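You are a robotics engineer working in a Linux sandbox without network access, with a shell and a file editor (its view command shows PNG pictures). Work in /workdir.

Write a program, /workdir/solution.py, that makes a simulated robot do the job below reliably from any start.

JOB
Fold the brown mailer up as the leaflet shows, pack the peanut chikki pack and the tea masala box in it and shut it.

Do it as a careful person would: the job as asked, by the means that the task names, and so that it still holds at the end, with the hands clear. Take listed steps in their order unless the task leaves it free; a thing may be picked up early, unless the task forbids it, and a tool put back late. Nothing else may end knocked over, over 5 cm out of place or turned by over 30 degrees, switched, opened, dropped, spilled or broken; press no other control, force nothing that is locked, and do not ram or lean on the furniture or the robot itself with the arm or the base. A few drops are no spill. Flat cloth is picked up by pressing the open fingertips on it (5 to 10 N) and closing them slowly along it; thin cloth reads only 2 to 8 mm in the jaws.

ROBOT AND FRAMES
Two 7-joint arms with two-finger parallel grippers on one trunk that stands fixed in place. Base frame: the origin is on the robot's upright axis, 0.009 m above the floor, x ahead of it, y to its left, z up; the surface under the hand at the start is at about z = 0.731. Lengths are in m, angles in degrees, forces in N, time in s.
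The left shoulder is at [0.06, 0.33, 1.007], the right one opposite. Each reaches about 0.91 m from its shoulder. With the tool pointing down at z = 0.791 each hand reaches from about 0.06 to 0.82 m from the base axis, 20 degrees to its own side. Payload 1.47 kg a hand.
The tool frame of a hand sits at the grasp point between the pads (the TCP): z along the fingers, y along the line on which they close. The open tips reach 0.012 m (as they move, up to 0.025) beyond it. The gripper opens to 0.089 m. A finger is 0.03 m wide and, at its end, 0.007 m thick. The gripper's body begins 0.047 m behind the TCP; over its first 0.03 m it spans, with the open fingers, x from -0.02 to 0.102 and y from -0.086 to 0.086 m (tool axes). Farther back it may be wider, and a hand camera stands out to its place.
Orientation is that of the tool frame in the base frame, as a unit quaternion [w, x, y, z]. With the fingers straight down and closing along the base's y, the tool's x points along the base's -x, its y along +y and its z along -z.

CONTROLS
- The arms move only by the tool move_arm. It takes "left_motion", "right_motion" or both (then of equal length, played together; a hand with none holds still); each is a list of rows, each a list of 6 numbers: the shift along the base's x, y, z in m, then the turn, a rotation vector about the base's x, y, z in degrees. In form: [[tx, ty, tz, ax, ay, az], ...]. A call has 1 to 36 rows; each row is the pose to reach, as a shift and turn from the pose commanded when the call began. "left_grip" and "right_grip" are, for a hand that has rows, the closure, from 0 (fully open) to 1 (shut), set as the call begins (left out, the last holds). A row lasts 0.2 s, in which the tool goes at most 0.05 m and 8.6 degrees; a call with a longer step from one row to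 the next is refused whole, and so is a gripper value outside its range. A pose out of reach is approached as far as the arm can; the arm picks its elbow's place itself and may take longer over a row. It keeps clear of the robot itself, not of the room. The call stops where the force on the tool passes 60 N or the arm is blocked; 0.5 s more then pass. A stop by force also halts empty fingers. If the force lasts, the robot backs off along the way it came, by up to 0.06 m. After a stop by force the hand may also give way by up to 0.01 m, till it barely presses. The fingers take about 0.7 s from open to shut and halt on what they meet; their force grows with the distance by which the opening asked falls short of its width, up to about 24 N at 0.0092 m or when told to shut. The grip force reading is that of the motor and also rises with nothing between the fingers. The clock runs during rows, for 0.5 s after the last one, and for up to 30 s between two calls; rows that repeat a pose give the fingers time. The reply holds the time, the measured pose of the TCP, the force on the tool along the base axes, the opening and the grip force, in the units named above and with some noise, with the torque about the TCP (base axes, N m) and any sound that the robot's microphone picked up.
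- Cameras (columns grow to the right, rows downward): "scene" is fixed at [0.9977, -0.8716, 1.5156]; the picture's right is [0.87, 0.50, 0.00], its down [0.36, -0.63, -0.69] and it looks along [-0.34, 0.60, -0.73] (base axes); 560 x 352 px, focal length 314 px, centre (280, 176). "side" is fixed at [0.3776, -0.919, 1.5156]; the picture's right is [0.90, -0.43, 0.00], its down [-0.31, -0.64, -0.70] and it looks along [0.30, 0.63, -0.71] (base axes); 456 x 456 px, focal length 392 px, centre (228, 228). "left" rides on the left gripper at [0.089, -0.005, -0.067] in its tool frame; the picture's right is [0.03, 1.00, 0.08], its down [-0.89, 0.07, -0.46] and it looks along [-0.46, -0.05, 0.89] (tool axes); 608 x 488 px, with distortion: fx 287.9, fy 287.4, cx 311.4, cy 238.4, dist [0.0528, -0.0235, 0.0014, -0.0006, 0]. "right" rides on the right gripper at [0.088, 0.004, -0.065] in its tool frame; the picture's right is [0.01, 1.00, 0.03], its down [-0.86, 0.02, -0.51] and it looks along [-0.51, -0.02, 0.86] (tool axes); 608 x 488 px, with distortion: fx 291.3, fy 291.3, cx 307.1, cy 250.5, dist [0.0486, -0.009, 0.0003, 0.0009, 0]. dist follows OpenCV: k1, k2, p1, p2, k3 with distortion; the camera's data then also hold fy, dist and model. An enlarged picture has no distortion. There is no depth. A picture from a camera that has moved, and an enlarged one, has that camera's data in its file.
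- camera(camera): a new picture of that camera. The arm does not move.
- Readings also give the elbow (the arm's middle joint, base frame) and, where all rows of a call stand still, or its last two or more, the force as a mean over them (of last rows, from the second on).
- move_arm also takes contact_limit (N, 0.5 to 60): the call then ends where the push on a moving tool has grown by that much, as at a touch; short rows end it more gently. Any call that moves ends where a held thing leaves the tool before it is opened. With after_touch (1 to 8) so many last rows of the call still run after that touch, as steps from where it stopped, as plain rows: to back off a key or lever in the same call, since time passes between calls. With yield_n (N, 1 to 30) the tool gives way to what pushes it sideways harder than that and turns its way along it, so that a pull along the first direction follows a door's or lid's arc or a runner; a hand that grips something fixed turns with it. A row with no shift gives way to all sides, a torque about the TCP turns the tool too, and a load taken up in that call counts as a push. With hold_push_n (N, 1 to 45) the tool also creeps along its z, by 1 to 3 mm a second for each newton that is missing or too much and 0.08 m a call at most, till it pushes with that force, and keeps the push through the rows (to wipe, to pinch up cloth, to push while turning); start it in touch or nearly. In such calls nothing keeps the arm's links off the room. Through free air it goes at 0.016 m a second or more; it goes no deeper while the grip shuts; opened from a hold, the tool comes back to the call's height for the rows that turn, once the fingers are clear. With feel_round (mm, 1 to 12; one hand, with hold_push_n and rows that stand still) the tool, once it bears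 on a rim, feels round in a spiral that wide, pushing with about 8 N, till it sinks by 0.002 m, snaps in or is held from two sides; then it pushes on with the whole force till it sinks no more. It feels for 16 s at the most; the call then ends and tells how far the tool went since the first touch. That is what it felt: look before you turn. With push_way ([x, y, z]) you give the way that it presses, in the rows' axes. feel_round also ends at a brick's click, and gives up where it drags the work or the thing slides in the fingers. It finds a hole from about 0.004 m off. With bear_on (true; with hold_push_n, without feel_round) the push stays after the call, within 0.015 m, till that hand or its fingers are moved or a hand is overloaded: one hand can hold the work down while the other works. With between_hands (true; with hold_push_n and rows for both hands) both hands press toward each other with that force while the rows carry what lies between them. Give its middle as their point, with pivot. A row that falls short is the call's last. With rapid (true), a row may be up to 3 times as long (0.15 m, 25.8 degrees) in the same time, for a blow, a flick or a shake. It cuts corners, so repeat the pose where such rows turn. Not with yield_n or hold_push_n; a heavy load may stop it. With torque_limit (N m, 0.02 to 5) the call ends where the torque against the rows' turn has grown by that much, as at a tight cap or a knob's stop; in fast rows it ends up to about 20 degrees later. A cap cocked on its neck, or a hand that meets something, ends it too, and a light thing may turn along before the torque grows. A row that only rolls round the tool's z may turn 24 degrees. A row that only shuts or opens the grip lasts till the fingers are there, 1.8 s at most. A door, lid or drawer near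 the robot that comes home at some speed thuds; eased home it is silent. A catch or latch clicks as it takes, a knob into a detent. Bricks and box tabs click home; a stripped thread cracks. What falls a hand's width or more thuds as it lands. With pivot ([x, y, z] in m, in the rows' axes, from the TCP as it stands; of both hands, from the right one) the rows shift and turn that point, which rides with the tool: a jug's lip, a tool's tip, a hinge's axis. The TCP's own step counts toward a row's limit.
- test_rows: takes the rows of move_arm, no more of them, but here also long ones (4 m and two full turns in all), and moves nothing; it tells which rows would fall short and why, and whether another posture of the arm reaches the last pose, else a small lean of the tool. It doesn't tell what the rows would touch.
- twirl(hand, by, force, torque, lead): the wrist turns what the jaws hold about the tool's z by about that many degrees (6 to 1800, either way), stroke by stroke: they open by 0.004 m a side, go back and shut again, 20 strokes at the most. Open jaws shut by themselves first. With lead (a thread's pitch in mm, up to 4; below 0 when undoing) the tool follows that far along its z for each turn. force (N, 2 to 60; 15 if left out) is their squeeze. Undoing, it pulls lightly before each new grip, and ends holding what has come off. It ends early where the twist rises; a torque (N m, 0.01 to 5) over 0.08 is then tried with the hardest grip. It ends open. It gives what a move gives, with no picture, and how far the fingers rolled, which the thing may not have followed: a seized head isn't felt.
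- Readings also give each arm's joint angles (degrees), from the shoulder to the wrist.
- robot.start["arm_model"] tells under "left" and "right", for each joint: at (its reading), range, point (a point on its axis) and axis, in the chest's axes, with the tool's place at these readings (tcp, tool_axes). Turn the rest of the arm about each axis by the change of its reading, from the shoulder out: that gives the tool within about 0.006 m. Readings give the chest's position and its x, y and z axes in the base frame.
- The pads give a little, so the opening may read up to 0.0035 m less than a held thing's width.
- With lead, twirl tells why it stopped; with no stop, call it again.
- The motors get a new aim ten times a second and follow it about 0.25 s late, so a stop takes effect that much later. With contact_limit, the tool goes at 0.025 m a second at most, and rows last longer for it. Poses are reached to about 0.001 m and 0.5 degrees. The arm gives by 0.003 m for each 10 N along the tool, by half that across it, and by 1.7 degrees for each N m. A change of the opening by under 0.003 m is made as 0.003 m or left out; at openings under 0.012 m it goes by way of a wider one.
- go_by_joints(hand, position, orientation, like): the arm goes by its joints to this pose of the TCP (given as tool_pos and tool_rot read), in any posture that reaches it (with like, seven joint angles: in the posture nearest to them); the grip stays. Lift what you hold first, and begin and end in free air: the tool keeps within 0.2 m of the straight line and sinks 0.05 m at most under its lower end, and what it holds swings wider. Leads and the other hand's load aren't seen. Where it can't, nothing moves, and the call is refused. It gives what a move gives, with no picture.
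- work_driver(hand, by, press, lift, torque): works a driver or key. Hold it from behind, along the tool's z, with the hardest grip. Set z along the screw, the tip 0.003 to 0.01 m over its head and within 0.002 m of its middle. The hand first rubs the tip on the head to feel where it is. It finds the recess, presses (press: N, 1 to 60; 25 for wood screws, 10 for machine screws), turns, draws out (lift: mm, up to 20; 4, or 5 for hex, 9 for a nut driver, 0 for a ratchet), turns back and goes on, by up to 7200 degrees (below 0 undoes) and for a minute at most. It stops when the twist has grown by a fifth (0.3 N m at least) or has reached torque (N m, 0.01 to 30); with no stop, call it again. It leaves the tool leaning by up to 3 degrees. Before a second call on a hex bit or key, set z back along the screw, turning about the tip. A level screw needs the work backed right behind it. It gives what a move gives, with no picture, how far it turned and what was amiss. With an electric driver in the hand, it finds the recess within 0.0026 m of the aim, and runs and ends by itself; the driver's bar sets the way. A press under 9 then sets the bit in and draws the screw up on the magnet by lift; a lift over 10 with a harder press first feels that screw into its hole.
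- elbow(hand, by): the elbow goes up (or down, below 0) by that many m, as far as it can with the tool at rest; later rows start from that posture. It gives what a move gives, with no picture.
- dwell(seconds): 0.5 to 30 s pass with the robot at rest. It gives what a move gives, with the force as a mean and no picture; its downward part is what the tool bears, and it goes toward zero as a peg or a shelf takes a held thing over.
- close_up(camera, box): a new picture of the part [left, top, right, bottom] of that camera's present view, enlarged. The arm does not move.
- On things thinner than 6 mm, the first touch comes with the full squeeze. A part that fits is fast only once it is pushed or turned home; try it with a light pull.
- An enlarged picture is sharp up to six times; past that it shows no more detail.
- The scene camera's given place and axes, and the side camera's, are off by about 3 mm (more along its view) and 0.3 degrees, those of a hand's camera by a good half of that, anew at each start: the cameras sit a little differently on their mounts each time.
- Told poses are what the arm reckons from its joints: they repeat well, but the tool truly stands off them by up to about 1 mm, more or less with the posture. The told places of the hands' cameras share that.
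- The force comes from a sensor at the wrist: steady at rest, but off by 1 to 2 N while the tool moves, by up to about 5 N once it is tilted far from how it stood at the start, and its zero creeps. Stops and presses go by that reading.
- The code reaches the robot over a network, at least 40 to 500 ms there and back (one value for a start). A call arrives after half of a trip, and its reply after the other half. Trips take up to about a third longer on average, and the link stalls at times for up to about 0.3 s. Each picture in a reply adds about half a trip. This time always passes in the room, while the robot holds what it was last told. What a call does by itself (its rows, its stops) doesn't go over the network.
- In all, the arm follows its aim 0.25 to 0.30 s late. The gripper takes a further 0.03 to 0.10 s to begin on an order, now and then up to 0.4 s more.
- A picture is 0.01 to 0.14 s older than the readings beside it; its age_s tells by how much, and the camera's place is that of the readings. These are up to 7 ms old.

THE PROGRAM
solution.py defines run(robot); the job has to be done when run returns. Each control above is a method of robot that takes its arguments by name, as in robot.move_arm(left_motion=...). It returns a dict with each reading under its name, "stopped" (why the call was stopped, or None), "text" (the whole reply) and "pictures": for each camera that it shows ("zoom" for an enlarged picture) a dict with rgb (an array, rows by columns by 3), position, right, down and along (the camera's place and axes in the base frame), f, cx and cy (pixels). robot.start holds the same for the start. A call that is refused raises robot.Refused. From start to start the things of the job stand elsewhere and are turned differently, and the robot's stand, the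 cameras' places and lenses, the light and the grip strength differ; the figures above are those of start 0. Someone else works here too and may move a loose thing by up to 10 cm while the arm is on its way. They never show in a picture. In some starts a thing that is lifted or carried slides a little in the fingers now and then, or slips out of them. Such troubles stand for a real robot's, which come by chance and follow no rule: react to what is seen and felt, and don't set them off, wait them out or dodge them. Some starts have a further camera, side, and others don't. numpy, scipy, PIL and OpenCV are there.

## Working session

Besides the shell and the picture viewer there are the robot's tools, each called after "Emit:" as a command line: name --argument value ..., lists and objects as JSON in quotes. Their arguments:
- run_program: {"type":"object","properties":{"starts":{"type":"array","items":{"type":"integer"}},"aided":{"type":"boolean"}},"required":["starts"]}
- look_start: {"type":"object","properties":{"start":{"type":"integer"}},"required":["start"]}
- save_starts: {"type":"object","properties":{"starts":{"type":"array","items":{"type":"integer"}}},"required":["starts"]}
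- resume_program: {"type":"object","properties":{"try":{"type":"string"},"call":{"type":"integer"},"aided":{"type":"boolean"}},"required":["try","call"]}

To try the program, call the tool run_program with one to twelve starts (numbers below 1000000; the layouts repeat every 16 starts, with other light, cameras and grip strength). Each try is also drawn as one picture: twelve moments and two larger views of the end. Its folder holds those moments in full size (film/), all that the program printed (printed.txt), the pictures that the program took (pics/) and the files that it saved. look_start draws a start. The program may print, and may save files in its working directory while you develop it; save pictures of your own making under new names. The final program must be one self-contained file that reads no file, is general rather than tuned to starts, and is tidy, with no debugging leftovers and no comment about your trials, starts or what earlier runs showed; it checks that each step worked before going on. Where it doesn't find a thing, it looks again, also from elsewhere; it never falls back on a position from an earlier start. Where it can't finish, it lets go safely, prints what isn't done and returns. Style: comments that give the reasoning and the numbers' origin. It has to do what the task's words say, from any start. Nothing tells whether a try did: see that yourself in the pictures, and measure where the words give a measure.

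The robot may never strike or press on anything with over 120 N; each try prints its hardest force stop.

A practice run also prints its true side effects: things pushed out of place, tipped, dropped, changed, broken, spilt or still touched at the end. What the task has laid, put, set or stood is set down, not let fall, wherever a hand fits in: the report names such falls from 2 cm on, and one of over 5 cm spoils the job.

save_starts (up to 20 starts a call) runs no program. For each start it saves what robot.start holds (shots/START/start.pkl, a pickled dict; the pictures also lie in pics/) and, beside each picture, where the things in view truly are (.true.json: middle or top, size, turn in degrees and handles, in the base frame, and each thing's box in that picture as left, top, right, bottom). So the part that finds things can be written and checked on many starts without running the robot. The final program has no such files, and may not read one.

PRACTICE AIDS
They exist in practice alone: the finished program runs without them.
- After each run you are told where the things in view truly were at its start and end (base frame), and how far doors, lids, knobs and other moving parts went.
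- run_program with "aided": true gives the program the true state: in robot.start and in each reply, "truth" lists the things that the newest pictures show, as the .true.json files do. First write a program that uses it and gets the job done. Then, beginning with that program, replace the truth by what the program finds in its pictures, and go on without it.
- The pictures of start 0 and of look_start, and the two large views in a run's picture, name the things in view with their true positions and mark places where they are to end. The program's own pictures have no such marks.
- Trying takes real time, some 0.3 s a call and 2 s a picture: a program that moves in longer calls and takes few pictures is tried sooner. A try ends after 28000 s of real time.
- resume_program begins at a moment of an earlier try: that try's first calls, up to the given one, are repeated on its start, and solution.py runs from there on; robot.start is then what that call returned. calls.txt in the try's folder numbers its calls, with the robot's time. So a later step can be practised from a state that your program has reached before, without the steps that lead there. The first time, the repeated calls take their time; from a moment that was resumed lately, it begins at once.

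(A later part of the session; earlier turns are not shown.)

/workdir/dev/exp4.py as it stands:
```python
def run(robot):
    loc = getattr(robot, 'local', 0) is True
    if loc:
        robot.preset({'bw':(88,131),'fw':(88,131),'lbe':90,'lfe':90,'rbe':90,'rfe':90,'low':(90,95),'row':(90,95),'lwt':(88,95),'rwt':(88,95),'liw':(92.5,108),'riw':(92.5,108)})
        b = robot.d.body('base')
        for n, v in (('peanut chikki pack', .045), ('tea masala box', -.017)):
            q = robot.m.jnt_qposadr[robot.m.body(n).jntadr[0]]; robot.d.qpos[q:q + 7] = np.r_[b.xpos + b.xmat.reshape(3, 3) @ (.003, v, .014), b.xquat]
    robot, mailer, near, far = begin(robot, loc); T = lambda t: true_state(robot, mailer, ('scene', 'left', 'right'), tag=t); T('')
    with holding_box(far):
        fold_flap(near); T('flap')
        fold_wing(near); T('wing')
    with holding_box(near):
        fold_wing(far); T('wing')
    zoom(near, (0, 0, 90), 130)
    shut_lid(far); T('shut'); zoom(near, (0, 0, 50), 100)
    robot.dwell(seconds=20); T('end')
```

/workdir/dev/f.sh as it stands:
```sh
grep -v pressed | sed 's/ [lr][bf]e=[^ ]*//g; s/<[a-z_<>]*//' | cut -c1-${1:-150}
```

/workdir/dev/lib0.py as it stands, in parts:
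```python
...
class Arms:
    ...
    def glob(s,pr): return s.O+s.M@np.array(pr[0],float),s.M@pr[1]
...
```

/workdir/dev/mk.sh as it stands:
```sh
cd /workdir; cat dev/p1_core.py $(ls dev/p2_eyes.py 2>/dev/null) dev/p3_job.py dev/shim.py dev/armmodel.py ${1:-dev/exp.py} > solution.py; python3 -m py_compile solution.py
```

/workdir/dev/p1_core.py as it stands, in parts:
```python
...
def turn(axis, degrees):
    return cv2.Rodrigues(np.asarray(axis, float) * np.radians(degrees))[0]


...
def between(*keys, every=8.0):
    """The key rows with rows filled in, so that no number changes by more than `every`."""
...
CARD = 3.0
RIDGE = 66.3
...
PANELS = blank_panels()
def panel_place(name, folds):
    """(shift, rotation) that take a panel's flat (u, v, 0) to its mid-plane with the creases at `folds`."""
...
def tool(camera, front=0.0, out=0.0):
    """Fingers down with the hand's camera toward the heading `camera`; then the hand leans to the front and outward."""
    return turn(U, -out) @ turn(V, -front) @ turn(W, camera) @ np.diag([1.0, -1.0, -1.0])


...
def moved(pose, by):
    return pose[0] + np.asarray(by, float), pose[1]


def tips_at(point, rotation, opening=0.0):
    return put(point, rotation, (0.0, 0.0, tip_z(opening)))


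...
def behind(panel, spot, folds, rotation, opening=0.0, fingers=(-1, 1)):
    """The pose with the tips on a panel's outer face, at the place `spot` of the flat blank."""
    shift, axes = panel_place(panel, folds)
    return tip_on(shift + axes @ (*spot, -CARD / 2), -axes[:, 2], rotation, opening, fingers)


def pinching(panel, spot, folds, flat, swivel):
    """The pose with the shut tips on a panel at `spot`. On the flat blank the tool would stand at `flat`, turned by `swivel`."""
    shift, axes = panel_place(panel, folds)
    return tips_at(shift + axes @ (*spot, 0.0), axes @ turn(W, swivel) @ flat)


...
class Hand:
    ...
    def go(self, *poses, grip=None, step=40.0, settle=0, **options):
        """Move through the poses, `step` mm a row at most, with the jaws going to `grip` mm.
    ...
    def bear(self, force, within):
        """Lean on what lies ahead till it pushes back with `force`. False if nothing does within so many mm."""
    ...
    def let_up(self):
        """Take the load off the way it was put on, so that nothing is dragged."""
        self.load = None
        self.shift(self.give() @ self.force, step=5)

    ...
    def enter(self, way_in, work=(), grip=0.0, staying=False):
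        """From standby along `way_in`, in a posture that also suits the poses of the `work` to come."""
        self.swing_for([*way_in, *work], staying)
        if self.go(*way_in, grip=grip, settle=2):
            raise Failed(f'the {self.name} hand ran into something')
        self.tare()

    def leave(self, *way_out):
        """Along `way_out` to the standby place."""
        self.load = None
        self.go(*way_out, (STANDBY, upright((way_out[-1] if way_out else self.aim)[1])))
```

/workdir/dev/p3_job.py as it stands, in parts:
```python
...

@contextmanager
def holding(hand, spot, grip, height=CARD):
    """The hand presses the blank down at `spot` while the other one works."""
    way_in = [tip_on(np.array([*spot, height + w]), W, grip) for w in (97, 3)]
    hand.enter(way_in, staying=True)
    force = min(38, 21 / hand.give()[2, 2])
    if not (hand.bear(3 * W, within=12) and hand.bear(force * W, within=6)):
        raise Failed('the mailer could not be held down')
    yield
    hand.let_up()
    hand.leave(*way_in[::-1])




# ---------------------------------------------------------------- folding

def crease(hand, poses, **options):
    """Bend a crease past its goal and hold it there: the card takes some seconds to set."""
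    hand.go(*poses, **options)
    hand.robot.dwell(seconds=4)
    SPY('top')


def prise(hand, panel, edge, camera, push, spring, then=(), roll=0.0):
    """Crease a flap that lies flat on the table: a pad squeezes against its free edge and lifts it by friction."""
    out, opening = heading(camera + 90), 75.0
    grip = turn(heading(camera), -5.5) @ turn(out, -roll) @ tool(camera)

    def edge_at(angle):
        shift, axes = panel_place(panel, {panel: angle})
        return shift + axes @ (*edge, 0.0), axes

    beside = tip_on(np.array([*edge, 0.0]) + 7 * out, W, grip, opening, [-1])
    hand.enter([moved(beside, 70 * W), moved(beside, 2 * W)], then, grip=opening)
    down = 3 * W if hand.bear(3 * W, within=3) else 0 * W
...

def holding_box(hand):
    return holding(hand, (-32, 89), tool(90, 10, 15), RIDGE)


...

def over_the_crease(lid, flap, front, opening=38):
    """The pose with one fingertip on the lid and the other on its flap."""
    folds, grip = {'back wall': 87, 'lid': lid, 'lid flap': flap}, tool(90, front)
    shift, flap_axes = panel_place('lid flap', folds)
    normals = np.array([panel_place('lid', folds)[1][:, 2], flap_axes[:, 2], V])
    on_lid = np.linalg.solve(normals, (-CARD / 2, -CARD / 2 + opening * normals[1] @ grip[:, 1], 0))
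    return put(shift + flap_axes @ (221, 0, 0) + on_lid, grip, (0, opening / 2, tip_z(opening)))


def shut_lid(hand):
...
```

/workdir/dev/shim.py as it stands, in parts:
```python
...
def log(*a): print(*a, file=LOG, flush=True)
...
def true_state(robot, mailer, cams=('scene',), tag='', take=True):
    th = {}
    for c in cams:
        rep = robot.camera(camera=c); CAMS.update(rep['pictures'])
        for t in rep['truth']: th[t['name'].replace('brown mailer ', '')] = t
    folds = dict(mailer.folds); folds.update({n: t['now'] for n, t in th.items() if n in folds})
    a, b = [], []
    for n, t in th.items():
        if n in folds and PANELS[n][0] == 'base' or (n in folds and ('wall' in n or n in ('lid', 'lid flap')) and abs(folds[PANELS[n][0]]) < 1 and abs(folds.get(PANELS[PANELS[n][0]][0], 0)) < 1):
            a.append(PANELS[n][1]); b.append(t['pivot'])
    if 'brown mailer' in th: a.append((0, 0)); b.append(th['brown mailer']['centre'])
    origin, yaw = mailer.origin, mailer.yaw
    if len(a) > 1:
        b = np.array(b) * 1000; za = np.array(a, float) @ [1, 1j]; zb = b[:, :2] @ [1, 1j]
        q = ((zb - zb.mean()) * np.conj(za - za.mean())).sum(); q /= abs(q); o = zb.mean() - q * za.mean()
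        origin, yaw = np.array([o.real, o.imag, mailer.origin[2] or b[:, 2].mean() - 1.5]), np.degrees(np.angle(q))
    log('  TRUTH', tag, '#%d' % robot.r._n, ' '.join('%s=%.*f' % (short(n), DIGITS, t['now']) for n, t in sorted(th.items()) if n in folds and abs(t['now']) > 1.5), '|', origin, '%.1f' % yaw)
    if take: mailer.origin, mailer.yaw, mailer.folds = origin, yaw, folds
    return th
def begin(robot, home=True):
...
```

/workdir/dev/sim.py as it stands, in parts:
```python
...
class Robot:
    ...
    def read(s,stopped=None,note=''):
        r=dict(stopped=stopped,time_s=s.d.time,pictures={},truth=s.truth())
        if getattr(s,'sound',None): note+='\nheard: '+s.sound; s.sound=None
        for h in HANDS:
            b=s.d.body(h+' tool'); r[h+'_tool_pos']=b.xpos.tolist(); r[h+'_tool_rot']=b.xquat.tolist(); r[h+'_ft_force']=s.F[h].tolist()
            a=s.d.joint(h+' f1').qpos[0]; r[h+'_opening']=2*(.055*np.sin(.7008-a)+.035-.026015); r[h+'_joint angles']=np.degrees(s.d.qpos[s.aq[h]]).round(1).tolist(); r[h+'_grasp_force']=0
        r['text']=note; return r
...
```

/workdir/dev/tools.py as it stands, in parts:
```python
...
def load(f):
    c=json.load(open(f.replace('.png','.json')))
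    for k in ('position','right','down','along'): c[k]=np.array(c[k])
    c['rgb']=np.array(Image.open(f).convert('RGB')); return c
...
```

```bash
cd /workdir; cat dev/reach.py dev/z.py dev/tools.py dev/sum.py; ls runs; ls runs/031_start12 runs/031_start12/film
```

```text
"reach.py 'expr giving poses' ... : planner score on all layouts, both hands"
import sys,pickle; sys.path.insert(0,'/workdir/dev')
import sim, os
G={}; exec(''.join(open('/workdir/dev/'+f).read() for f in ('p1_core.py','p2_eyes.py','p3_job.py') if os.path.exists('/workdir/dev/'+f)),G); globals().update({k:v for k,v in G.items() if k[0]!='_'})
class R: pass
WHY=['q%d'%i for i in range(1,8)]*2+['race','elb','miss','']
for e in sys.argv[1:]:
    poses=eval(e); print(e[:100])
    for h in ('left','right'):
        out=[]
        for s in range(16):
            r=R(); r.start=pickle.load(open('/workdir/shots/%d/start.pkl'%s,'rb')); t=sim.things(s)['brown mailer']; m=Mailer(); m.origin=np.r_[t['centre'][:2],t['foot_top_z'][0]]*1000; m.yaw=t['yaw']+90
            H=Hand(r,m,h); H.other=O=Hand(r,m,'left' if h=='right' else 'right'); O.reply=dict(r.start); O.reply[O.name+'_joint angles']=[-90,0,0,110,0,80,0]; p=max(H.swing_for(poses,e.endswith('#s'),True)); out.append('%d:%.0f%s'%(s,p[0],'(%d %s)'%(p[2],WHY[p[3]]) if p[0]<14 else ''))
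        print('  ',h[0],' '.join(o for o in out if '(' in o))
import sys; sys.path.insert(0,'/workdir/dev')
from tools import *
import argparse
ap=argparse.ArgumentParser(); ap.add_argument('-d',default=None); ap.add_argument('-p',default='*zoom'); ap.add_argument('-c',type=int,default=3); ap.add_argument('-s',type=float,default=1); ap.add_argument('-g',type=float,default=0.65); ap.add_argument('-n',default=':')
a=ap.parse_args(); os.chdir('/workdir')
d=glob.glob('runs/%03d_*'%int(a.d))[0] if a.d else last()
fs=sorted(sum([glob.glob(d+'/pics/'+p+'.png') for p in a.p.split(',')],[])) if a.p!='film' else sorted(glob.glob(d+'/film/*.png'))
print(len(fs)); fs=[fs[int(i)] for i in a.n.split(',')] if ':' not in a.n else eval('fs[%s]'%a.n)
sheet(fs,min(a.c,len(fs)),scale=a.s,gamma=a.g)
import json,glob,sys,os
import numpy as np, cv2
from PIL import Image
def load(f):
    c=json.load(open(f.replace('.png','.json')))
    for k in ('position','right','down','along'): c[k]=np.array(c[k])
    c['rgb']=np.array(Image.open(f).convert('RGB')); return c
def project(c,P):
    d=np.asarray(P,float)-c['position']; w=d@c['along']; x=d@c['right']/w; y=d@c['down']/w
    if 'dist' in c:
        k1,k2,p1,p2,k3=c['dist']; r2=x*x+y*y; s=1+r2*(k1+r2*(k2+r2*k3))
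        x,y=x*s+2*p1*x*y+p2*(r2+2*x*x),y*s+p1*(r2+2*y*y)+2*p2*x*y
    return np.stack([c['cx']+c['f']*x,c['cy']+c.get('fy',c['f'])*y],-1)
def sample(c,P):
    q=project(c,P).astype(np.float32)-0.5
    h,w=c['rgb'].shape[:2]
    ok=(q[...,0]>=0)&(q[...,0]<=w-1)&(q[...,1]>=0)&(q[...,1]<=h-1)
    return cv2.remap(c['rgb'],q[...,0],q[...,1],cv2.INTER_LINEAR),ok
def sheet(fs,cols,out='dev/a.png',scale=1,gamma=1.0,label=True):
    ims=[np.array(Image.open(f).convert('RGB')) if isinstance(f,str) else f for f in fs]
    h=max(i.shape[0] for i in ims); w=max(i.shape[1] for i in ims); rows=-(-len(ims)//cols)
    g=np.zeros((rows*h,cols*w,3),np.uint8)
    for k,i in enumerate(ims):
        i=(255*(i/255.)**gamma).astype(np.uint8)
        if label and isinstance(fs[k],str): cv2.putText(i,os.path.basename(fs[k])[:-4],(4,16),0,0.55,(255,255,0),1)
        g[k//cols*h:k//cols*h+i.shape[0],k%cols*w:k%cols*w+i.shape[1]]=i
    if scale!=1: g=cv2.resize(g,None,fx=scale,fy=scale,interpolation=cv2.INTER_AREA)
    Image.fromarray(g).save(out)
def last(): return sorted(glob.glob('runs/*'),key=lambda d:int(os.path.basename(d).split('_')[0]))[-1]
"sum.py starts... : problems in the local runs"
import sys,re
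for s in sys.argv[1:]:
    out=[]; last=''
    for l in open('/tmp/out%s.txt'%s):
        if 'TRUTH' in l: last=re.sub(r' [lr](be|fe|ow|iw)=\S+','',l.strip()[6:]); continue
        if not l.startswith('#'):
            if re.search('Error|Failed|^!',l): out.append(l.strip()[:90])
            continue
        w=l.split(); name=w[0]+' '+(w[2] if w[1]=='swing_for' else w[1]).replace('<run','')
        p=re.findall(r'poor reach -?\d+|out of reach row \d+ by \d+|stopped \w+',l)
        p=[x for x in p if not (x.startswith('poor') and int(x.split()[-1])>=6) and not (x.startswith('out') and 'leave' in name and int(x.split()[-1])<40)]
        p+=[m[0] for m in re.findall(r'([LR]\.(wrist|fore|upper|body|cam|stalk|xbox|knuckle)-[a-z0-9 -]*:(\d+))',l) if int(m[2])>=3 and not re.search(r'body-[lr](wt|fe)',m[0])]
        if p: out.append(name+' '+','.join(p))
    print(s,last); [print('     ',o) for o in out[:6]]
002_start2
003_start2
004_start2
005_start2
006_start2
007_start2
008_start2
009_start2
010_start2
011_start2
012_start2
013_start2
014_start2
015_start2
016_start2
017_start2
018_start2
019_start2
020_start2
021_start2
022_start2
023_start2
024_start2
025_start2
026_start2
027_start2
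028_start1
028_start12
028_start18
028_start3
029_start12
030_start12
031_start12
runs/031_start12:
calls.txt
film
film.png
log.txt
pics
printed.txt
solution.py

runs/031_start12/film:
00_315s.png
01_341s.png
02_378s.png
03_393s.png
04_440s.png
05_454s.png
06_494s.png
07_542s.png
08_571s.png
09_587s.png
10_599s.png
11_618s.png
```

View /workdir/runs/031_start12/film.png

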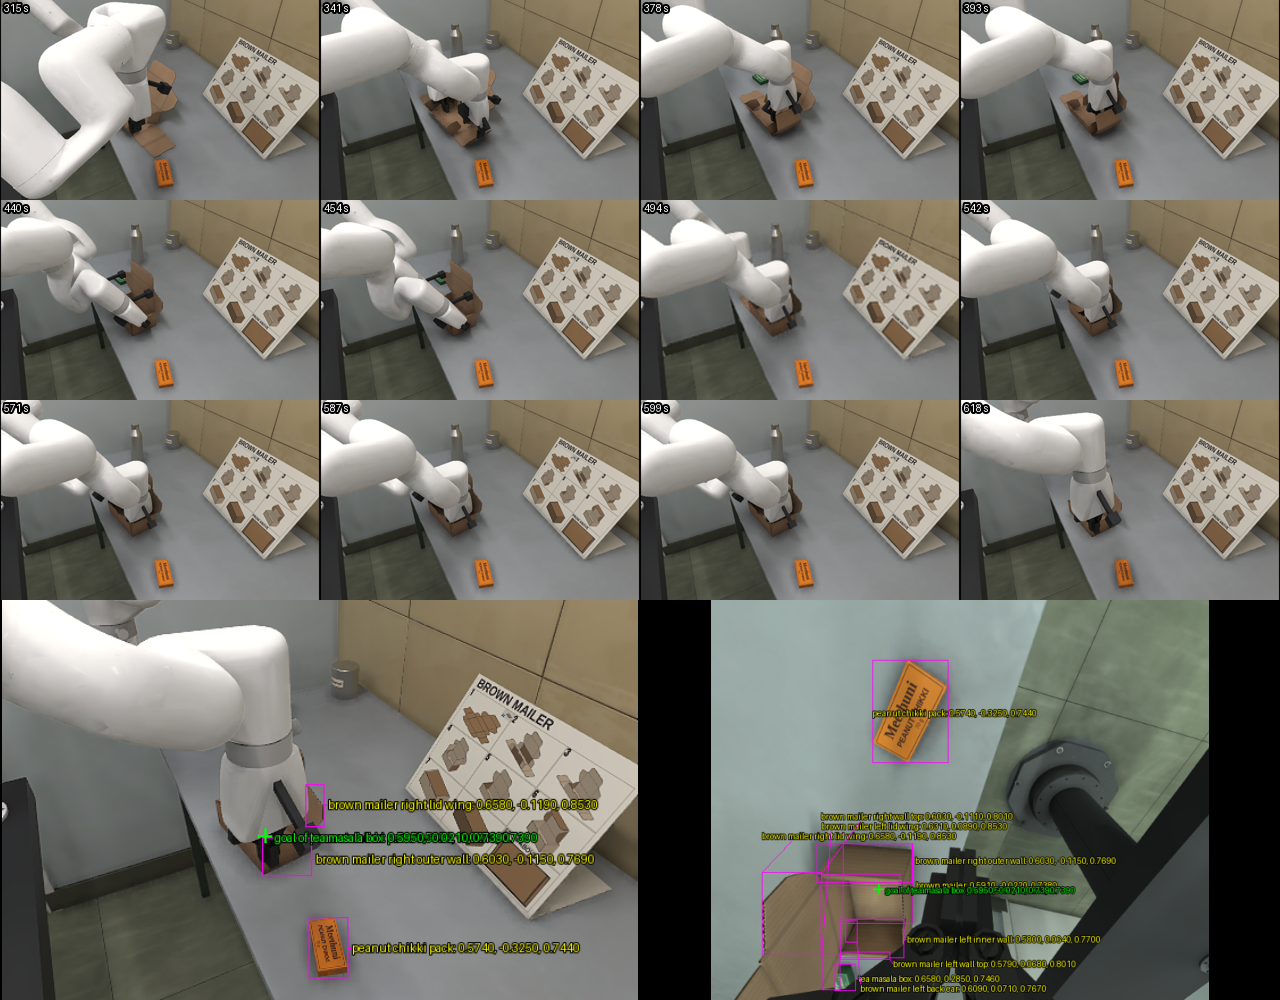

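```bash
cd /workdir; ls runs/031_start12/pics | head -50; ls *.png dev/*.png runs/00[2-5]*/pics | head -40; tail -3 runs/031_start12/calls.txt; grep TRUTH runs/031_start12/log.txt | tail -3
```

```text
151_scene.json
151_scene.png
152_scene.json
152_scene.png
153_left.json
153_left.png
154_right.json
154_right.png
165_scene.json
165_scene.png
169_scene.json
169_scene.png
173_scene.json
173_scene.png
174_left.json
174_left.png
175_right.json
175_right.png
179_scene.json
179_scene.png
180_left.json
180_left.png
181_right.json
181_right.png
183_scene.json
183_scene.png
184_left.json
184_left.png
185_right.json
185_right.png
187_scene.json
187_scene.png
188_left.json
188_left.png
189_right.json
189_right.png
191_scene.json
191_scene.png
192_left.json
192_left.png
193_right.json
193_right.png
195_scene.json
195_scene.png
196_left.json
196_left.png
197_right.json
197_right.png
199_scene.json
199_scene.png
dev/a.png
dev/all_left.png
dev/all_right.png
dev/all_scene.png
dev/all_side.png
dev/blank.png

runs/002_start2/pics:
000_left.json
000_left.png
000_right.json
000_right.png
000_scene.json
000_scene.png
000_side.json
000_side.png
001_zoom.json
001_zoom.png
002_zoom.json
002_zoom.png
003_zoom.json
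003_zoom.png
004_zoom.json
004_zoom.png
005_zoom.json
005_zoom.png
006_zoom.json
006_zoom.png
007_zoom.json
007_zoom.png
008_zoom.json
008_zoom.png
009_zoom.json
009_zoom.png
010_zoom.json
010_zoom.png
011_zoom.json
011_zoom.png
012_zoom.json
012_zoom.png
279 616.0 s camera
280 616.7 s camera
281 617.3 s close_up
  TRUTH down #158 bw=91 fw=86 lbe=90 lfe=90 liw=93 low=90 lwt=88 rbe=90 rfe=90 riw=93 row=90 rwt=86 | [592.6 -21.4 736.5] 7.8
  TRUTH open #161 bw=91 fw=86 lbe=90 lfe=90 liw=92 low=90 lwt=88 rbe=90 rfe=90 riw=93 row=90 rwt=86 | [592.6 -21.4 736.5] 7.8
  TRUTH locked #167 lbe=90 lfe=90 liw=92 low=90 lwt=88 rbe=90 rfe=90 riw=93 row=90 rwt=86 | [591.  -21.7 736.5] 7.4ls: cannot access '*.png': No such file or directory
```

```bash
cd /workdir; python3 - <<'E'
import re
s=open('dev/p3_job.py').read()
a=s.index('def holding_box'); b=s.index('def over_the_crease')
s=s[:a]+'''@contextmanager
def holding_box(hand):
    pinch = tips_at((-54.5, 45, 40), tool(90, 0, 28), CARD)
    way_in = [moved(pinch, (-25, 30, 90)), moved(pinch, (0, 10, 45)), pinch]
    hand.enter(way_in, grip=24, staying=True)
    hand.go(pinch, grip=0, settle=2)
    hand.bear(12 * W, within=6)
    yield
    hand.let_up()
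    hand.go(hand.aim, grip=18)
    hand.leave(*way_in[::-1])


def fold_flap(hand):
    def at(flap, v=56):
        return pinching('lid flap', (252, v), {'back wall': 89, 'lid flap': flap}, tool(180, 0, 90), 0)
    way_in = [moved(at(0, 150), 10 * W), at(0)]
    bend = [at(flap) for flap, in between([0], [112])]
    hand.enter(way_in, bend, grip=70)
    hand.go(bend[0], grip=0, settle=2)
    crease(hand, bend)
    hand.go(*bend[:7:-1])
    hand.go(hand.aim, grip=30)
    hand.leave(moved(hand.aim, (0, 90, 0)))


def fold_wing(hand):
    path = [behind('left lid wing', (163, 124), {'back wall': wall, 'lid': lid, 'left lid wing': wing}, turn(W, round_) @ tool(90, 0, 62))
            for wall, lid, wing, round_ in between((85, -3, -15, 0), (90, 3, 30, 0), (89, 0, 90, 20), (86, -4, 158, 58))]
    hand.enter([moved(path[0], (0, 50, 30)), path[0]], path)
    crease(hand, path, step=15)
    hand.leave(*path[:-13:-1], moved(path[-12], (-10, 50, 10)))


'''+s[b:]
open('dev/p3_job.py','w').write(s)
E
sh dev/mk.sh dev/exp4.py; python3 dev/loc.py 10 'pose=(.58,0,0)' | sh dev/f.sh 220 | sed 's/ [lr]\(ow\|iw\|wt\)=[^ ]*//g'
```

```text
  TRUTH  #4 bw=88 fw=87 | [580.  -0. 741.] 0.0
#5 swing_for begin r [-130.  260.  230.] F [0. 0. 0.] o89 ['heard: click, click']
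#6 swing_for begin l [-130.  260.  230.] F [0. 0. 0.] o89
  TRUTH  #9 bw=88 fw=87 | [580.  -0. 741.] 0.0
#12  holding_box r [-54.5  56.5  61.6] F [-0.4  0.1  0.2] o3  R.pad-fw:7
#16  fold_flap l [ 57.6  80.2 199.7] F [ 0.5 -0.2  0.1] o3  L.pad-lf:3
#17  crease l [ 27.4  80.1 157.3] F [-1.3  0.2  0.1] o3  L.pad-lf:6 L.body-llw:1
  TRUTH top #19 bw=85 fw=89 llw=-7 l=6 lf=109 | [579.7  -0.2 741. ] -0.0
#20  fold_flap l [ 29.4  80.1 182.6] F [ 0.5 -0.3  0.1] o3  L.pad-lf:4 L.body-llw:2
#21  fold_flap l [ 29.3  80.3 182.5] F [0. 0. 0.] o30  L.pad-lf:1
  TRUTH flap #25 bw=83 fw=89 lf=62 | [579.7  -0.2 741. ] -0.0
#28  crease l [ 24.2  55.9 124.9] F [-1.4  1.9  1. ] o-0  L.finger-llw:5 L.pad-llw:4
  TRUTH top #30 bw=82 fw=89 llw=145 l=-3 lf=60 | [580.7  -1.5 741. ] -0.7
#31  leave l [-130.   259.9  230. ] F [0. 0. 0.] o-0  L.finger-llw:2 L.pad-llw:1
  TRUTH wing #34 bw=83 fw=89 llw=85 lf=60 | [580.4  -1.4 741. ] -0.4
#36  holding_box r [-54.8  55.5  61.5] F [0. 0. 0.] o18  R.pad-fw:1
#40  holding_box l [-54.6  56.5  61.6] F [-0.2  0.1 -0. ] o3  L.pad-fw:2
#44  crease r [ 24.2  55.8 124.9] F [-1.   1.7  0.6] o-0  R.finger-rlw:2 L.body-llw:1 R.pad-rlw:3
  TRUTH top #46 bw=82 fw=89 llw=83 l=-4 lf=59 rlw=145 | [581.1   0.  741. ] 0.3
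#47  leave r [-130.   259.9  230. ] F [0. 0. 0.] o-0  R.finger-rlw:2 R.pad-rlw:1
  TRUTH wing #50 bw=83 fw=89 llw=83 lf=59 rlw=85 | [580.8  -0.1 741. ] 0.0
#52  holding_box l [-54.9  55.7  61.5] F [0. 0. 0.] o18  L.pad-fw:2
#55  enter r [ 54.2  -0.2 219.5] F [-0.6  0.   1.5] o38  R.finger-lf:1
#56  shut_lid r [-10.8  -0.7 156.7] F [-1.   0.2  2.1] o38  R.finger-lf:16
  TRUTH wings in #57 bw=83 fw=89 llw=86 l=43 lf=87 rlw=86 | [589.6  -0.6 741. ] 0.4
#58  shut_lid r [-27.4  -0.6 124.2] F [-1.   0.2  1.1] o38  R.finger-lf:3
  TRUTH tucked #59 bw=83 fw=89 llw=87 l=58 lf=83 rlw=87 | [604.7  -0.3 741. ] 0.2
#60  shut_lid r [-44.   -0.4 101.3] F [ 0.  -0.2 -0.1] o38  R.finger-lf:3
  TRUTH entered #61 bw=86 fw=89 llw=87 l=59 lf=80 rlw=87 | [627.1   0.6 741. ] 0.2
#62  shut_lid r [-47.9  -0.1  95.4] F [ 0.1  0.4 -0.1] o54  R.finger-lf:2
#63  shut_lid r [-52.3  -0.1  73.6] F [-0.6  0.5  0.1] o54  R.finger-lf:2
  TRUTH down #64 bw=88 fw=88 llw=88 l=68 lf=81 rlw=88 | [631.2   0.4 741. ] 0.5
#65  shut_lid r [-62.   -0.  132.7] F [ 0.6 -0.  -1.5] o54  R.finger-lf:2
  TRUTH free #66 bw=88 fw=88 llw=85 l=33 lf=62 rlw=85 | [631.8   0.4 741. ] 0.5
#67  shut_lid r [-39.4  -0.1  94.8] F [-0.3  0.3 -0.5] o-0  R.knuckle-lf:1
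#72  leave r [-130.  260.  230.] F [ 0.6 -0.  -1.5] o-0  R.knuckle-lf:1
  TRUTH shut #75 bw=88 fw=87 llw=86 l=37 lf=62 rlw=86 | [633.6  -0.4 741. ] 0.8
  TRUTH end #79 bw=88 fw=87 llw=86 l=37 lf=61 rlw=86 | [633.6  -0.4 741. ] 0.8
t 115.87999999991133
```

```bash
cd /workdir; sed -i 's/def at(flap, v=56)/def at(flap, v=63)/' dev/p3_job.py; python3 - <<'E'
s=open('/workdir/dev/exp4.py').read()
s=s.replace("    shut_lid(far); T('shut')","    with holding(near, (0, 91), tool(0, 10, 45), RIDGE): shut_lid(far)\n    T('shut')")
open('/workdir/dev/exp4.py','w').write(s)
E
cat > dev/g.sh <<'E'
sed 's/ [lr]\(ow\|iw\|wt\|be\|fe\)=[^ ]*//g; s/<[a-z_<>]*//' | cut -c1-${1:-200}
E
sh dev/mk.sh dev/exp4.py; python3 dev/loc.py 10 'pose=(.58,0,0)' since=53 'film=(62,72,1.2,-90,8,.9,(0,0,.11))' | sh dev/g.sh | tail -n +9
```

```text
#67  enter r [ 54.2  -0.1 219.3] F [-0.9  0.1  2. ] o38  R.finger-lf:1
#68  shut_lid r [-11.7  -0.6 158.2] F [-4.1  1.5  4.4] o39  R.finger-lf:13 R.finger-lid:4
  TRUTH wings in #69 bw=82 fw=83 llw=87 l=48 lf=88 rlw=87 | [580.2  -0.5 741. ] -0.2
#70  shut_lid r [-29.7  -0.4 124.1] F [-6.2  2.9  1.9] o40  R.finger-lid:4 R.finger-lf:6
  TRUTH tucked #71 bw=82 fw=83 llw=88 l=70 lf=96 rlw=88 | [582.3  -0.6 741. ] 0.9
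#72  shut_lid r [-43.8  -0.2 101.5] F [ 0.3  0.4 -0.4] o38  R.finger-lid:5 R.finger-lf:6 R.pad-lid:2
  TRUTH entered #73 bw=82 fw=83 llw=88 l=78 lf=88 rlw=88 | [583.8  -0.5 741. ] 1.8
#74  shut_lid r [-46.7   0.2  97.2] F [-0.2  1.   1.7] o55  R.pad-lid:5 R.finger-fw:4
#75  shut_lid r [-52.   -0.4  74.2] F [-0.4 -0.2  0.6] o54  R.finger-fw:8 R.pad-lid:4 R.finger-lid:5
  TRUTH down #76 bw=85 fw=87 llw=88 l=92 lf=86 rlw=88 | [583.6  -0.6 741. ] 1.6
#77  shut_lid r [-62.   -0.  132.7] F [ 0.9 -0.1 -2. ] o54
  TRUTH free #78 bw=85 fw=83 llw=88 l=91 lf=85 rlw=88 | [583.6  -0.6 741. ] 1.6
#79  shut_lid r [-39.   -0.3  95.1] F [ 1.9 -0.9 -0. ] o-0  R.finger-lid:3
  TRUTH pressed home #83 bw=85 fw=83 llw=89 l=98 lf=81 rlw=89 | [583.6  -0.7 741. ] 1.7
#84  leave r [-130.  260.  230.] F [ 0.9 -0.1 -2. ] o-0  R.finger-lid:5
  TRUTH shut #89 bw=85 fw=83 llw=88 l=97 lf=81 rlw=88 | [583.7  -0.3 741. ] 1.2
  TRUTH end #93 bw=85 fw=83 llw=88 l=97 lf=81 rlw=88 | [583.7  -0.3 741. ] 1.2
t 135.75999999992013
```

View /workdir/dev/a.png

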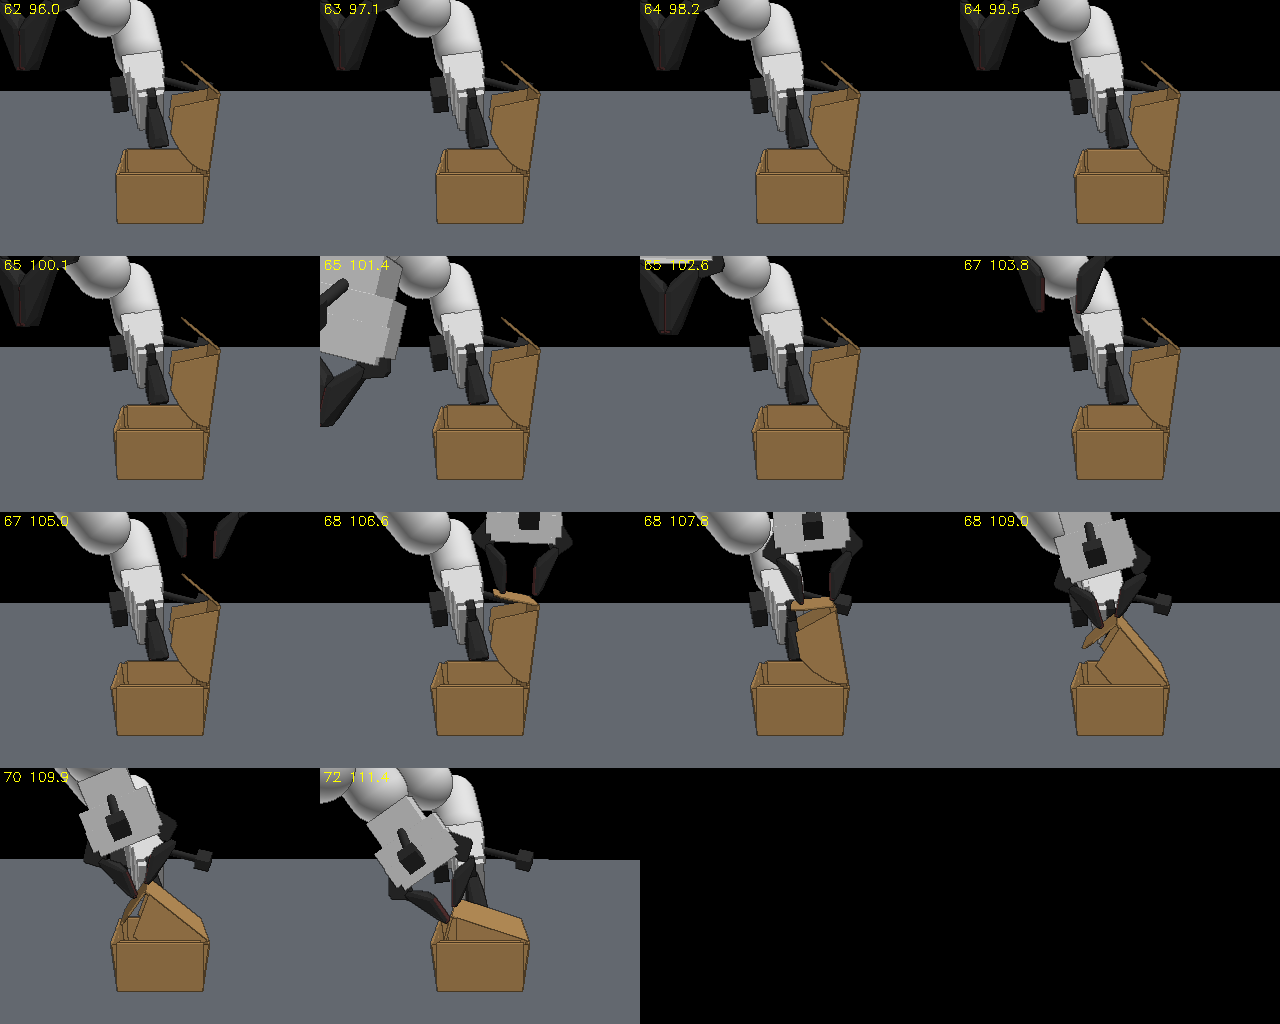

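Emit:
resume_program --try "031_start12" --call 277 --aided true

```text
start 12: the program crashed; ended at 755 s after 60 calls; force stops 0; side effects: none; picture: runs/033_start12/film.png
truly, at the start (base frame, m): brown mailer middle [0.593, -0.021, 0.738], turned -80.0 degrees; peanut chikki pack middle [0.574, -0.325, 0.744], turned -109.0 degrees; brown mailer inside top [0.596, -0.02, 0.739], turned -80.0 degrees; tea masala box middle [0.658, 0.285, 0.746], turned -80.0 degrees; brown mailer right front ear middle [0.53, -0.147, 0.738], turned to -0.0 degrees (shut 90.0, open 0.0); brown mailer left front ear middle [0.49, 0.077, 0.738], turned to -0.0 degrees (shut 90.0, open 0.0); brown mailer front wall middle [0.509, -0.036, 0.738], turned to 0.0 degrees (shut 90.0, open 0.0); brown mailer left inner wall middle [0.558, 0.171, 0.738], turned to 0.0 degrees (shut 90.0, open 0.0); brown mailer left wall top middle [0.564, 0.137, 0.738], turned to 0.0 degrees (shut 90.0, open 0.0); brown mailer left outer wall middle [0.57, 0.103, 0.738], turned to -0.0 degrees (shut 90.0, open 0.0); brown mailer right outer wall middle [0.615, -0.144, 0.738], turned to -0.0 degrees (shut 90.0, open 0.0); brown mailer right wall top middle [0.621, -0.178, 0.738], turned to 0.0 degrees (shut 90.0, open 0.0); brown mailer right inner wall middle [0.627, -0.212, 0.738], turned to 0.0 degrees (shut 90.0, open 0.0); brown mailer left back ear middle [0.655, 0.106, 0.738], turned to 0.0 degrees (shut 90.0, open 0.0); brown mailer right back ear middle [0.695, -0.118, 0.738], turned to 0.0 degrees (shut 90.0, open 0.0); brown mailer back wall middle [0.677, -0.005, 0.738], turned to -0.0 degrees (shut 90.0, open 0.0)
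truly, at the end (base frame, m): brown mailer middle [0.628, -0.012, 0.738], turned -92.0 degrees; peanut chikki pack middle [0.574, -0.325, 0.744], turned -109.0 degrees; brown mailer inside top [0.632, -0.013, 0.739], turned -92.0 degrees; tea masala box middle [0.658, 0.285, 0.746], turned -80.0 degrees; brown mailer left wall top middle [0.63, 0.078, 0.801], turned to 86.7 degrees (shut 90.0, open 0.0); brown mailer left front ear middle [0.6, 0.078, 0.768], turned to 89.5 degrees (shut 90.0, open 0.0); brown mailer left lid wing middle [0.643, 0.069, 0.84], turned to 91.2 degrees (shut 90.0, open 0.0); brown mailer left outer wall middle [0.63, 0.081, 0.769], turned to 89.6 degrees (shut 90.0, open 0.0); brown mailer left inner wall middle [0.63, 0.074, 0.77], turned to 92.7 degrees (shut 90.0, open 0.0); brown mailer front wall middle [0.574, -0.011, 0.769], turned to 89.8 degrees (shut 90.0, open 0.0); brown mailer tuck flap middle [0.614, -0.012, 0.899], turned to 63.3 degrees (shut 90.0, open 0.0); brown mailer lid middle [0.662, -0.013, 0.849], turned to 23.9 degrees (shut 90.0, open 0.0); brown mailer back wall middle [0.682, -0.014, 0.769], turned to 89.2 degrees (shut 90.0, open 0.0); brown mailer right lid wing middle [0.639, -0.092, 0.84], turned to 98.1 degrees (shut 90.0, open 0.0); brown mailer right wall top middle [0.625, -0.103, 0.801], turned to 86.1 degrees (shut 90.0, open 0.0); brown mailer right front ear middle [0.595, -0.102, 0.768], turned to 89.5 degrees (shut 90.0, open 0.0)
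truly, parts that move: brown mailer right front ear turns from 90 (shut) to 0 (open) degrees: -0 at the start, -0 to 119.1 on the way, 89.5 at the end; brown mailer left front ear turns from 90 (shut) to 0 (open) degrees: -0 at the start, -0 to 92.7 on the way, 89.5 at the end; brown mailer front wall turns from 90 (shut) to 0 (open) degrees: 0 at the start, 0 to 90.8 on the way, 89.8 at the end; brown mailer left inner wall turns from 90 (shut) to 0 (open) degrees: 0 at the start, 0 to 92.7 on the way, 92.7 at the end; brown mailer left wall top turns from 90 (shut) to 0 (open) degrees: 0 at the start, 0 to 87.4 on the way, 86.7 at the end; brown mailer left outer wall turns from 90 (shut) to 0 (open) degrees: -0 at the start, -0 to 90.4 on the way, 89.6 at the end; brown mailer right outer wall turns from 90 (shut) to 0 (open) degrees: -0 at the start, -0 to 100.6 on the way, 89.6 at the end; brown mailer right wall top turns from 90 (shut) to 0 (open) degrees: 0 at the start, 0 to 87.8 on the way, 86.1 at the end
Traceback (most recent call last):
  File "solution.py", line 743, in run
    with holding(near, (0, 91), tool(0, 10, 45), RIDGE): shut_lid(far)
         ~~~~~~~^^^^^^^^^^^^^^^^^^^^^^^^^^^^^^^^^^^^^^^
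  File "solution.py", line 387, in holding
    raise Failed('the mailer could not be held down')
<run_path>.Failed: the mailer could not be held down
```

```bash
cd /workdir; ls runs | tail -3; cat runs/033_start12/log.txt | sh dev/g.sh 200
```

```text
030_start12
031_start12
033_start12
  TRUTH  #4 | [579.5 -24.8 752.2] 10.5
  TRUTH  #7 | [595.  -22.  752.2] 10.5
#10  holding_box r [-54.5  56.2  61.4] F [ 0.3  0.2 -0.1] o3  
#14  fold_flap l [ 56.9  86.8 199.5] F [-0.1  0.   0.1] o3  
#15  crease l [ 25.1  86.1 153.2] F [-3.3 -2.2  0.2] o3  
  TRUTH top #17 fw=91 l=-8 | [585.2 -24.7 752.2] 15.1
#18  fold_flap l [ 29.3  86.9 182.1] F [-0.9 -0.3 -0.1] o3  
#19  fold_flap l [ 29.4  86.9 182. ] F [-0.  -0.1  0.1] o30  
  TRUTH flap #23 bw=89 fw=90 | [599.7 -20.9 752.2] 10.0
#24 swing_for enter l [-129.7  259.4  229.5] F [-0.1  0.  -0.1] o30 ['poor reach 9 [-46. -32.  54. 130.  27.  71.  95.]'] 
#26  crease l [ 24.6  55.4 124.4] F [-0.8  1.2  1. ] o0  
  TRUTH top #28 fw=88 llw=161 l=-5 | [600.1 -22.2 752.2] 9.3
  TRUTH wing #32 bw=89 fw=89 | [598.1 -21.9 752.2] 10.3
#34  holding_box r [-57.2  56.2  61. ] F [ 0.1 -0.3 -0.2] o18  
#38  holding_box l [-54.3  56.3  62.2] F [  5.1  -0.7 -14.7] o3  
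#42  crease r [ 23.1  55.1 124.6] F [-1.9  0.8  0. ] o0  
  TRUTH top #44 fw=90 llw=95 rlw=167 | [595.9 -16.  752.2] 11.0
  TRUTH wing #48 bw=89 fw=90 llw=94 l=6 | [595.3 -16.6 752.2] 10.1
#50  holding_box l [-53.2  51.7  51.4] F [  5.   -0.8 -15. ] o18  
```

View /workdir/runs/033_start12/film.png

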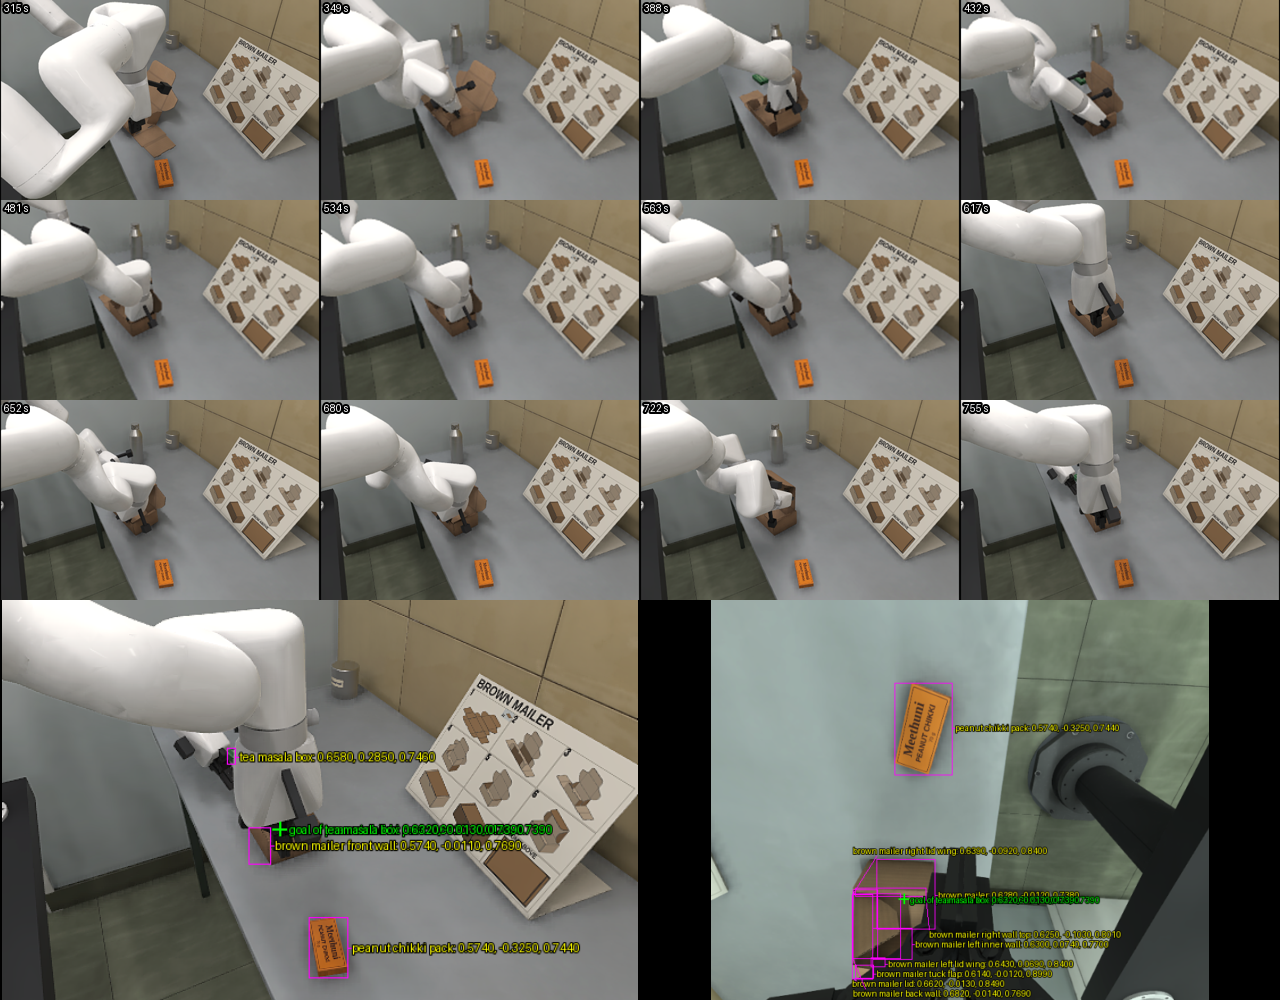

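```bash
cd /workdir; sed -i "s/lid flap/tuck flap/g" dev/p1_core.py dev/p3_job.py dev/sim.py dev/shim.py; python3 - <<'E'
s=open('dev/shim.py').read()
a=s.index("    a, b = [], []"); b=s.index("    log('  TRUTH'")
s=s[:a]+'''    a, b = [], []
    for n, t in th.items():
        chain = []; p = PANELS[n][0] if n in folds else 'base'
        while p != 'base': chain.append(p); p = PANELS[p][0]
        if n in folds and ('wall' in n or n in ('lid', 'tuck flap')) and all(c in th for c in chain):
            sh, R = panel_place(n, folds); a.append(sh + R @ (*PANELS[n][1], 0)); b.append(np.array(t['pivot']) * 1000)
    origin, yaw = mailer.origin, mailer.yaw
    if 'brown mailer' in th: t = th['brown mailer']; a.append((0, 0, 1.5)); b.append(np.r_[t['centre'][:2], t['foot_top_z'][0] + .0015] * 1000)
    if len(a) > 1 and np.ptp(np.array(a)[:, :2], axis=0).max() > 50:
        a, b = np.array(a, float), np.array(b); za = a[:, :2] @ [1, 1j]; zb = b[:, :2] @ [1, 1j]
        q = ((zb - zb.mean()) * np.conj(za - za.mean())).sum(); q /= abs(q); o = zb.mean() - q * za.mean()
        origin, yaw = np.array([o.real, o.imag, mailer.origin[2] or (b - a)[:, 2].mean()]), np.degrees(np.angle(q))
'''+s[b:]
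open('dev/shim.py','w').write(s)
E
sh dev/mk.sh dev/exp4.py; python3 dev/loc.py 10 'pose=(.58,0,0)' until=12 | sh dev/g.sh; python3 - <<'E'
import json,glob
f=sorted(glob.glob('/workdir/shots/12/pics/*.true.json'))[0]
for t in json.load(open(f))['things'][:6]: print(t)
E
```

```text
  TRUTH  #4 bw=88 fw=87 | [580.  -0. 741.] 0.0
#5 swing_for begin r [-130.  260.  230.] F [0. 0. 0.] o89 ['heard: click, click']
#6 swing_for begin l [-130.  260.  230.] F [0. 0. 0.] o89
  TRUTH  #9 bw=88 fw=87 | [580.  -0. 741.] 0.0
#12  holding_box r [-54.5  56.5  61.6] F [-0.4  0.1  0.2] o3  R.pad-fw:7
t 11.86000000000063
{'name': 'brown mailer', 'centre': [0.593, -0.021, 0.738], 'size': [0.186, 0.108, 0.003], 'yaw': -80.0, 'tilt': 0, 'foot_top_z': [0.736, 0.739], 'box': [62, 159, 228, 241]}
{'name': 'peanut chikki pack', 'centre': [0.574, -0.325, 0.744], 'size': [0.097, 0.045, 0.017], 'yaw': -109.0, 'tilt': 0, 'foot_top_z': [0.736, 0.753]}
{'name': 'brown mailer inside', 'top': [0.596, -0.02, 0.739], 'size': [0.142, 0.081], 'yaw': -80.0}
{'name': 'tea masala box', 'centre': [0.658, 0.285, 0.746], 'size': [0.085, 0.048, 0.02], 'yaw': -80.0, 'tilt': 0, 'foot_top_z': [0.736, 0.756], 'box': [335, 239, 397, 275]}
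{'name': 'brown mailer right front ear', 'centre': [0.53, -0.147, 0.738], 'handles': [[0.537, -0.165, 0.738]], 'moves': 'turns', 'axis': [-0.98, -0.18, 0.0], 'pivot': [0.523, -0.124, 0.738], 'now': -0.0, 'shut_open': [90.0, 0.0], 'box': [3, 124, 63, 174]}
{'name': 'brown mailer left front ear', 'centre': [0.49, 0.077, 0.738], 'handles': [[0.49, 0.095, 0.738]], 'moves': 'turns', 'axis': [0.98, 0.18, 0.0], 'pivot': [0.492, 0.053, 0.738], 'now': -0.0, 'shut_open': [90.0, 0.0], 'box': [191, 110, 243, 159]}
```

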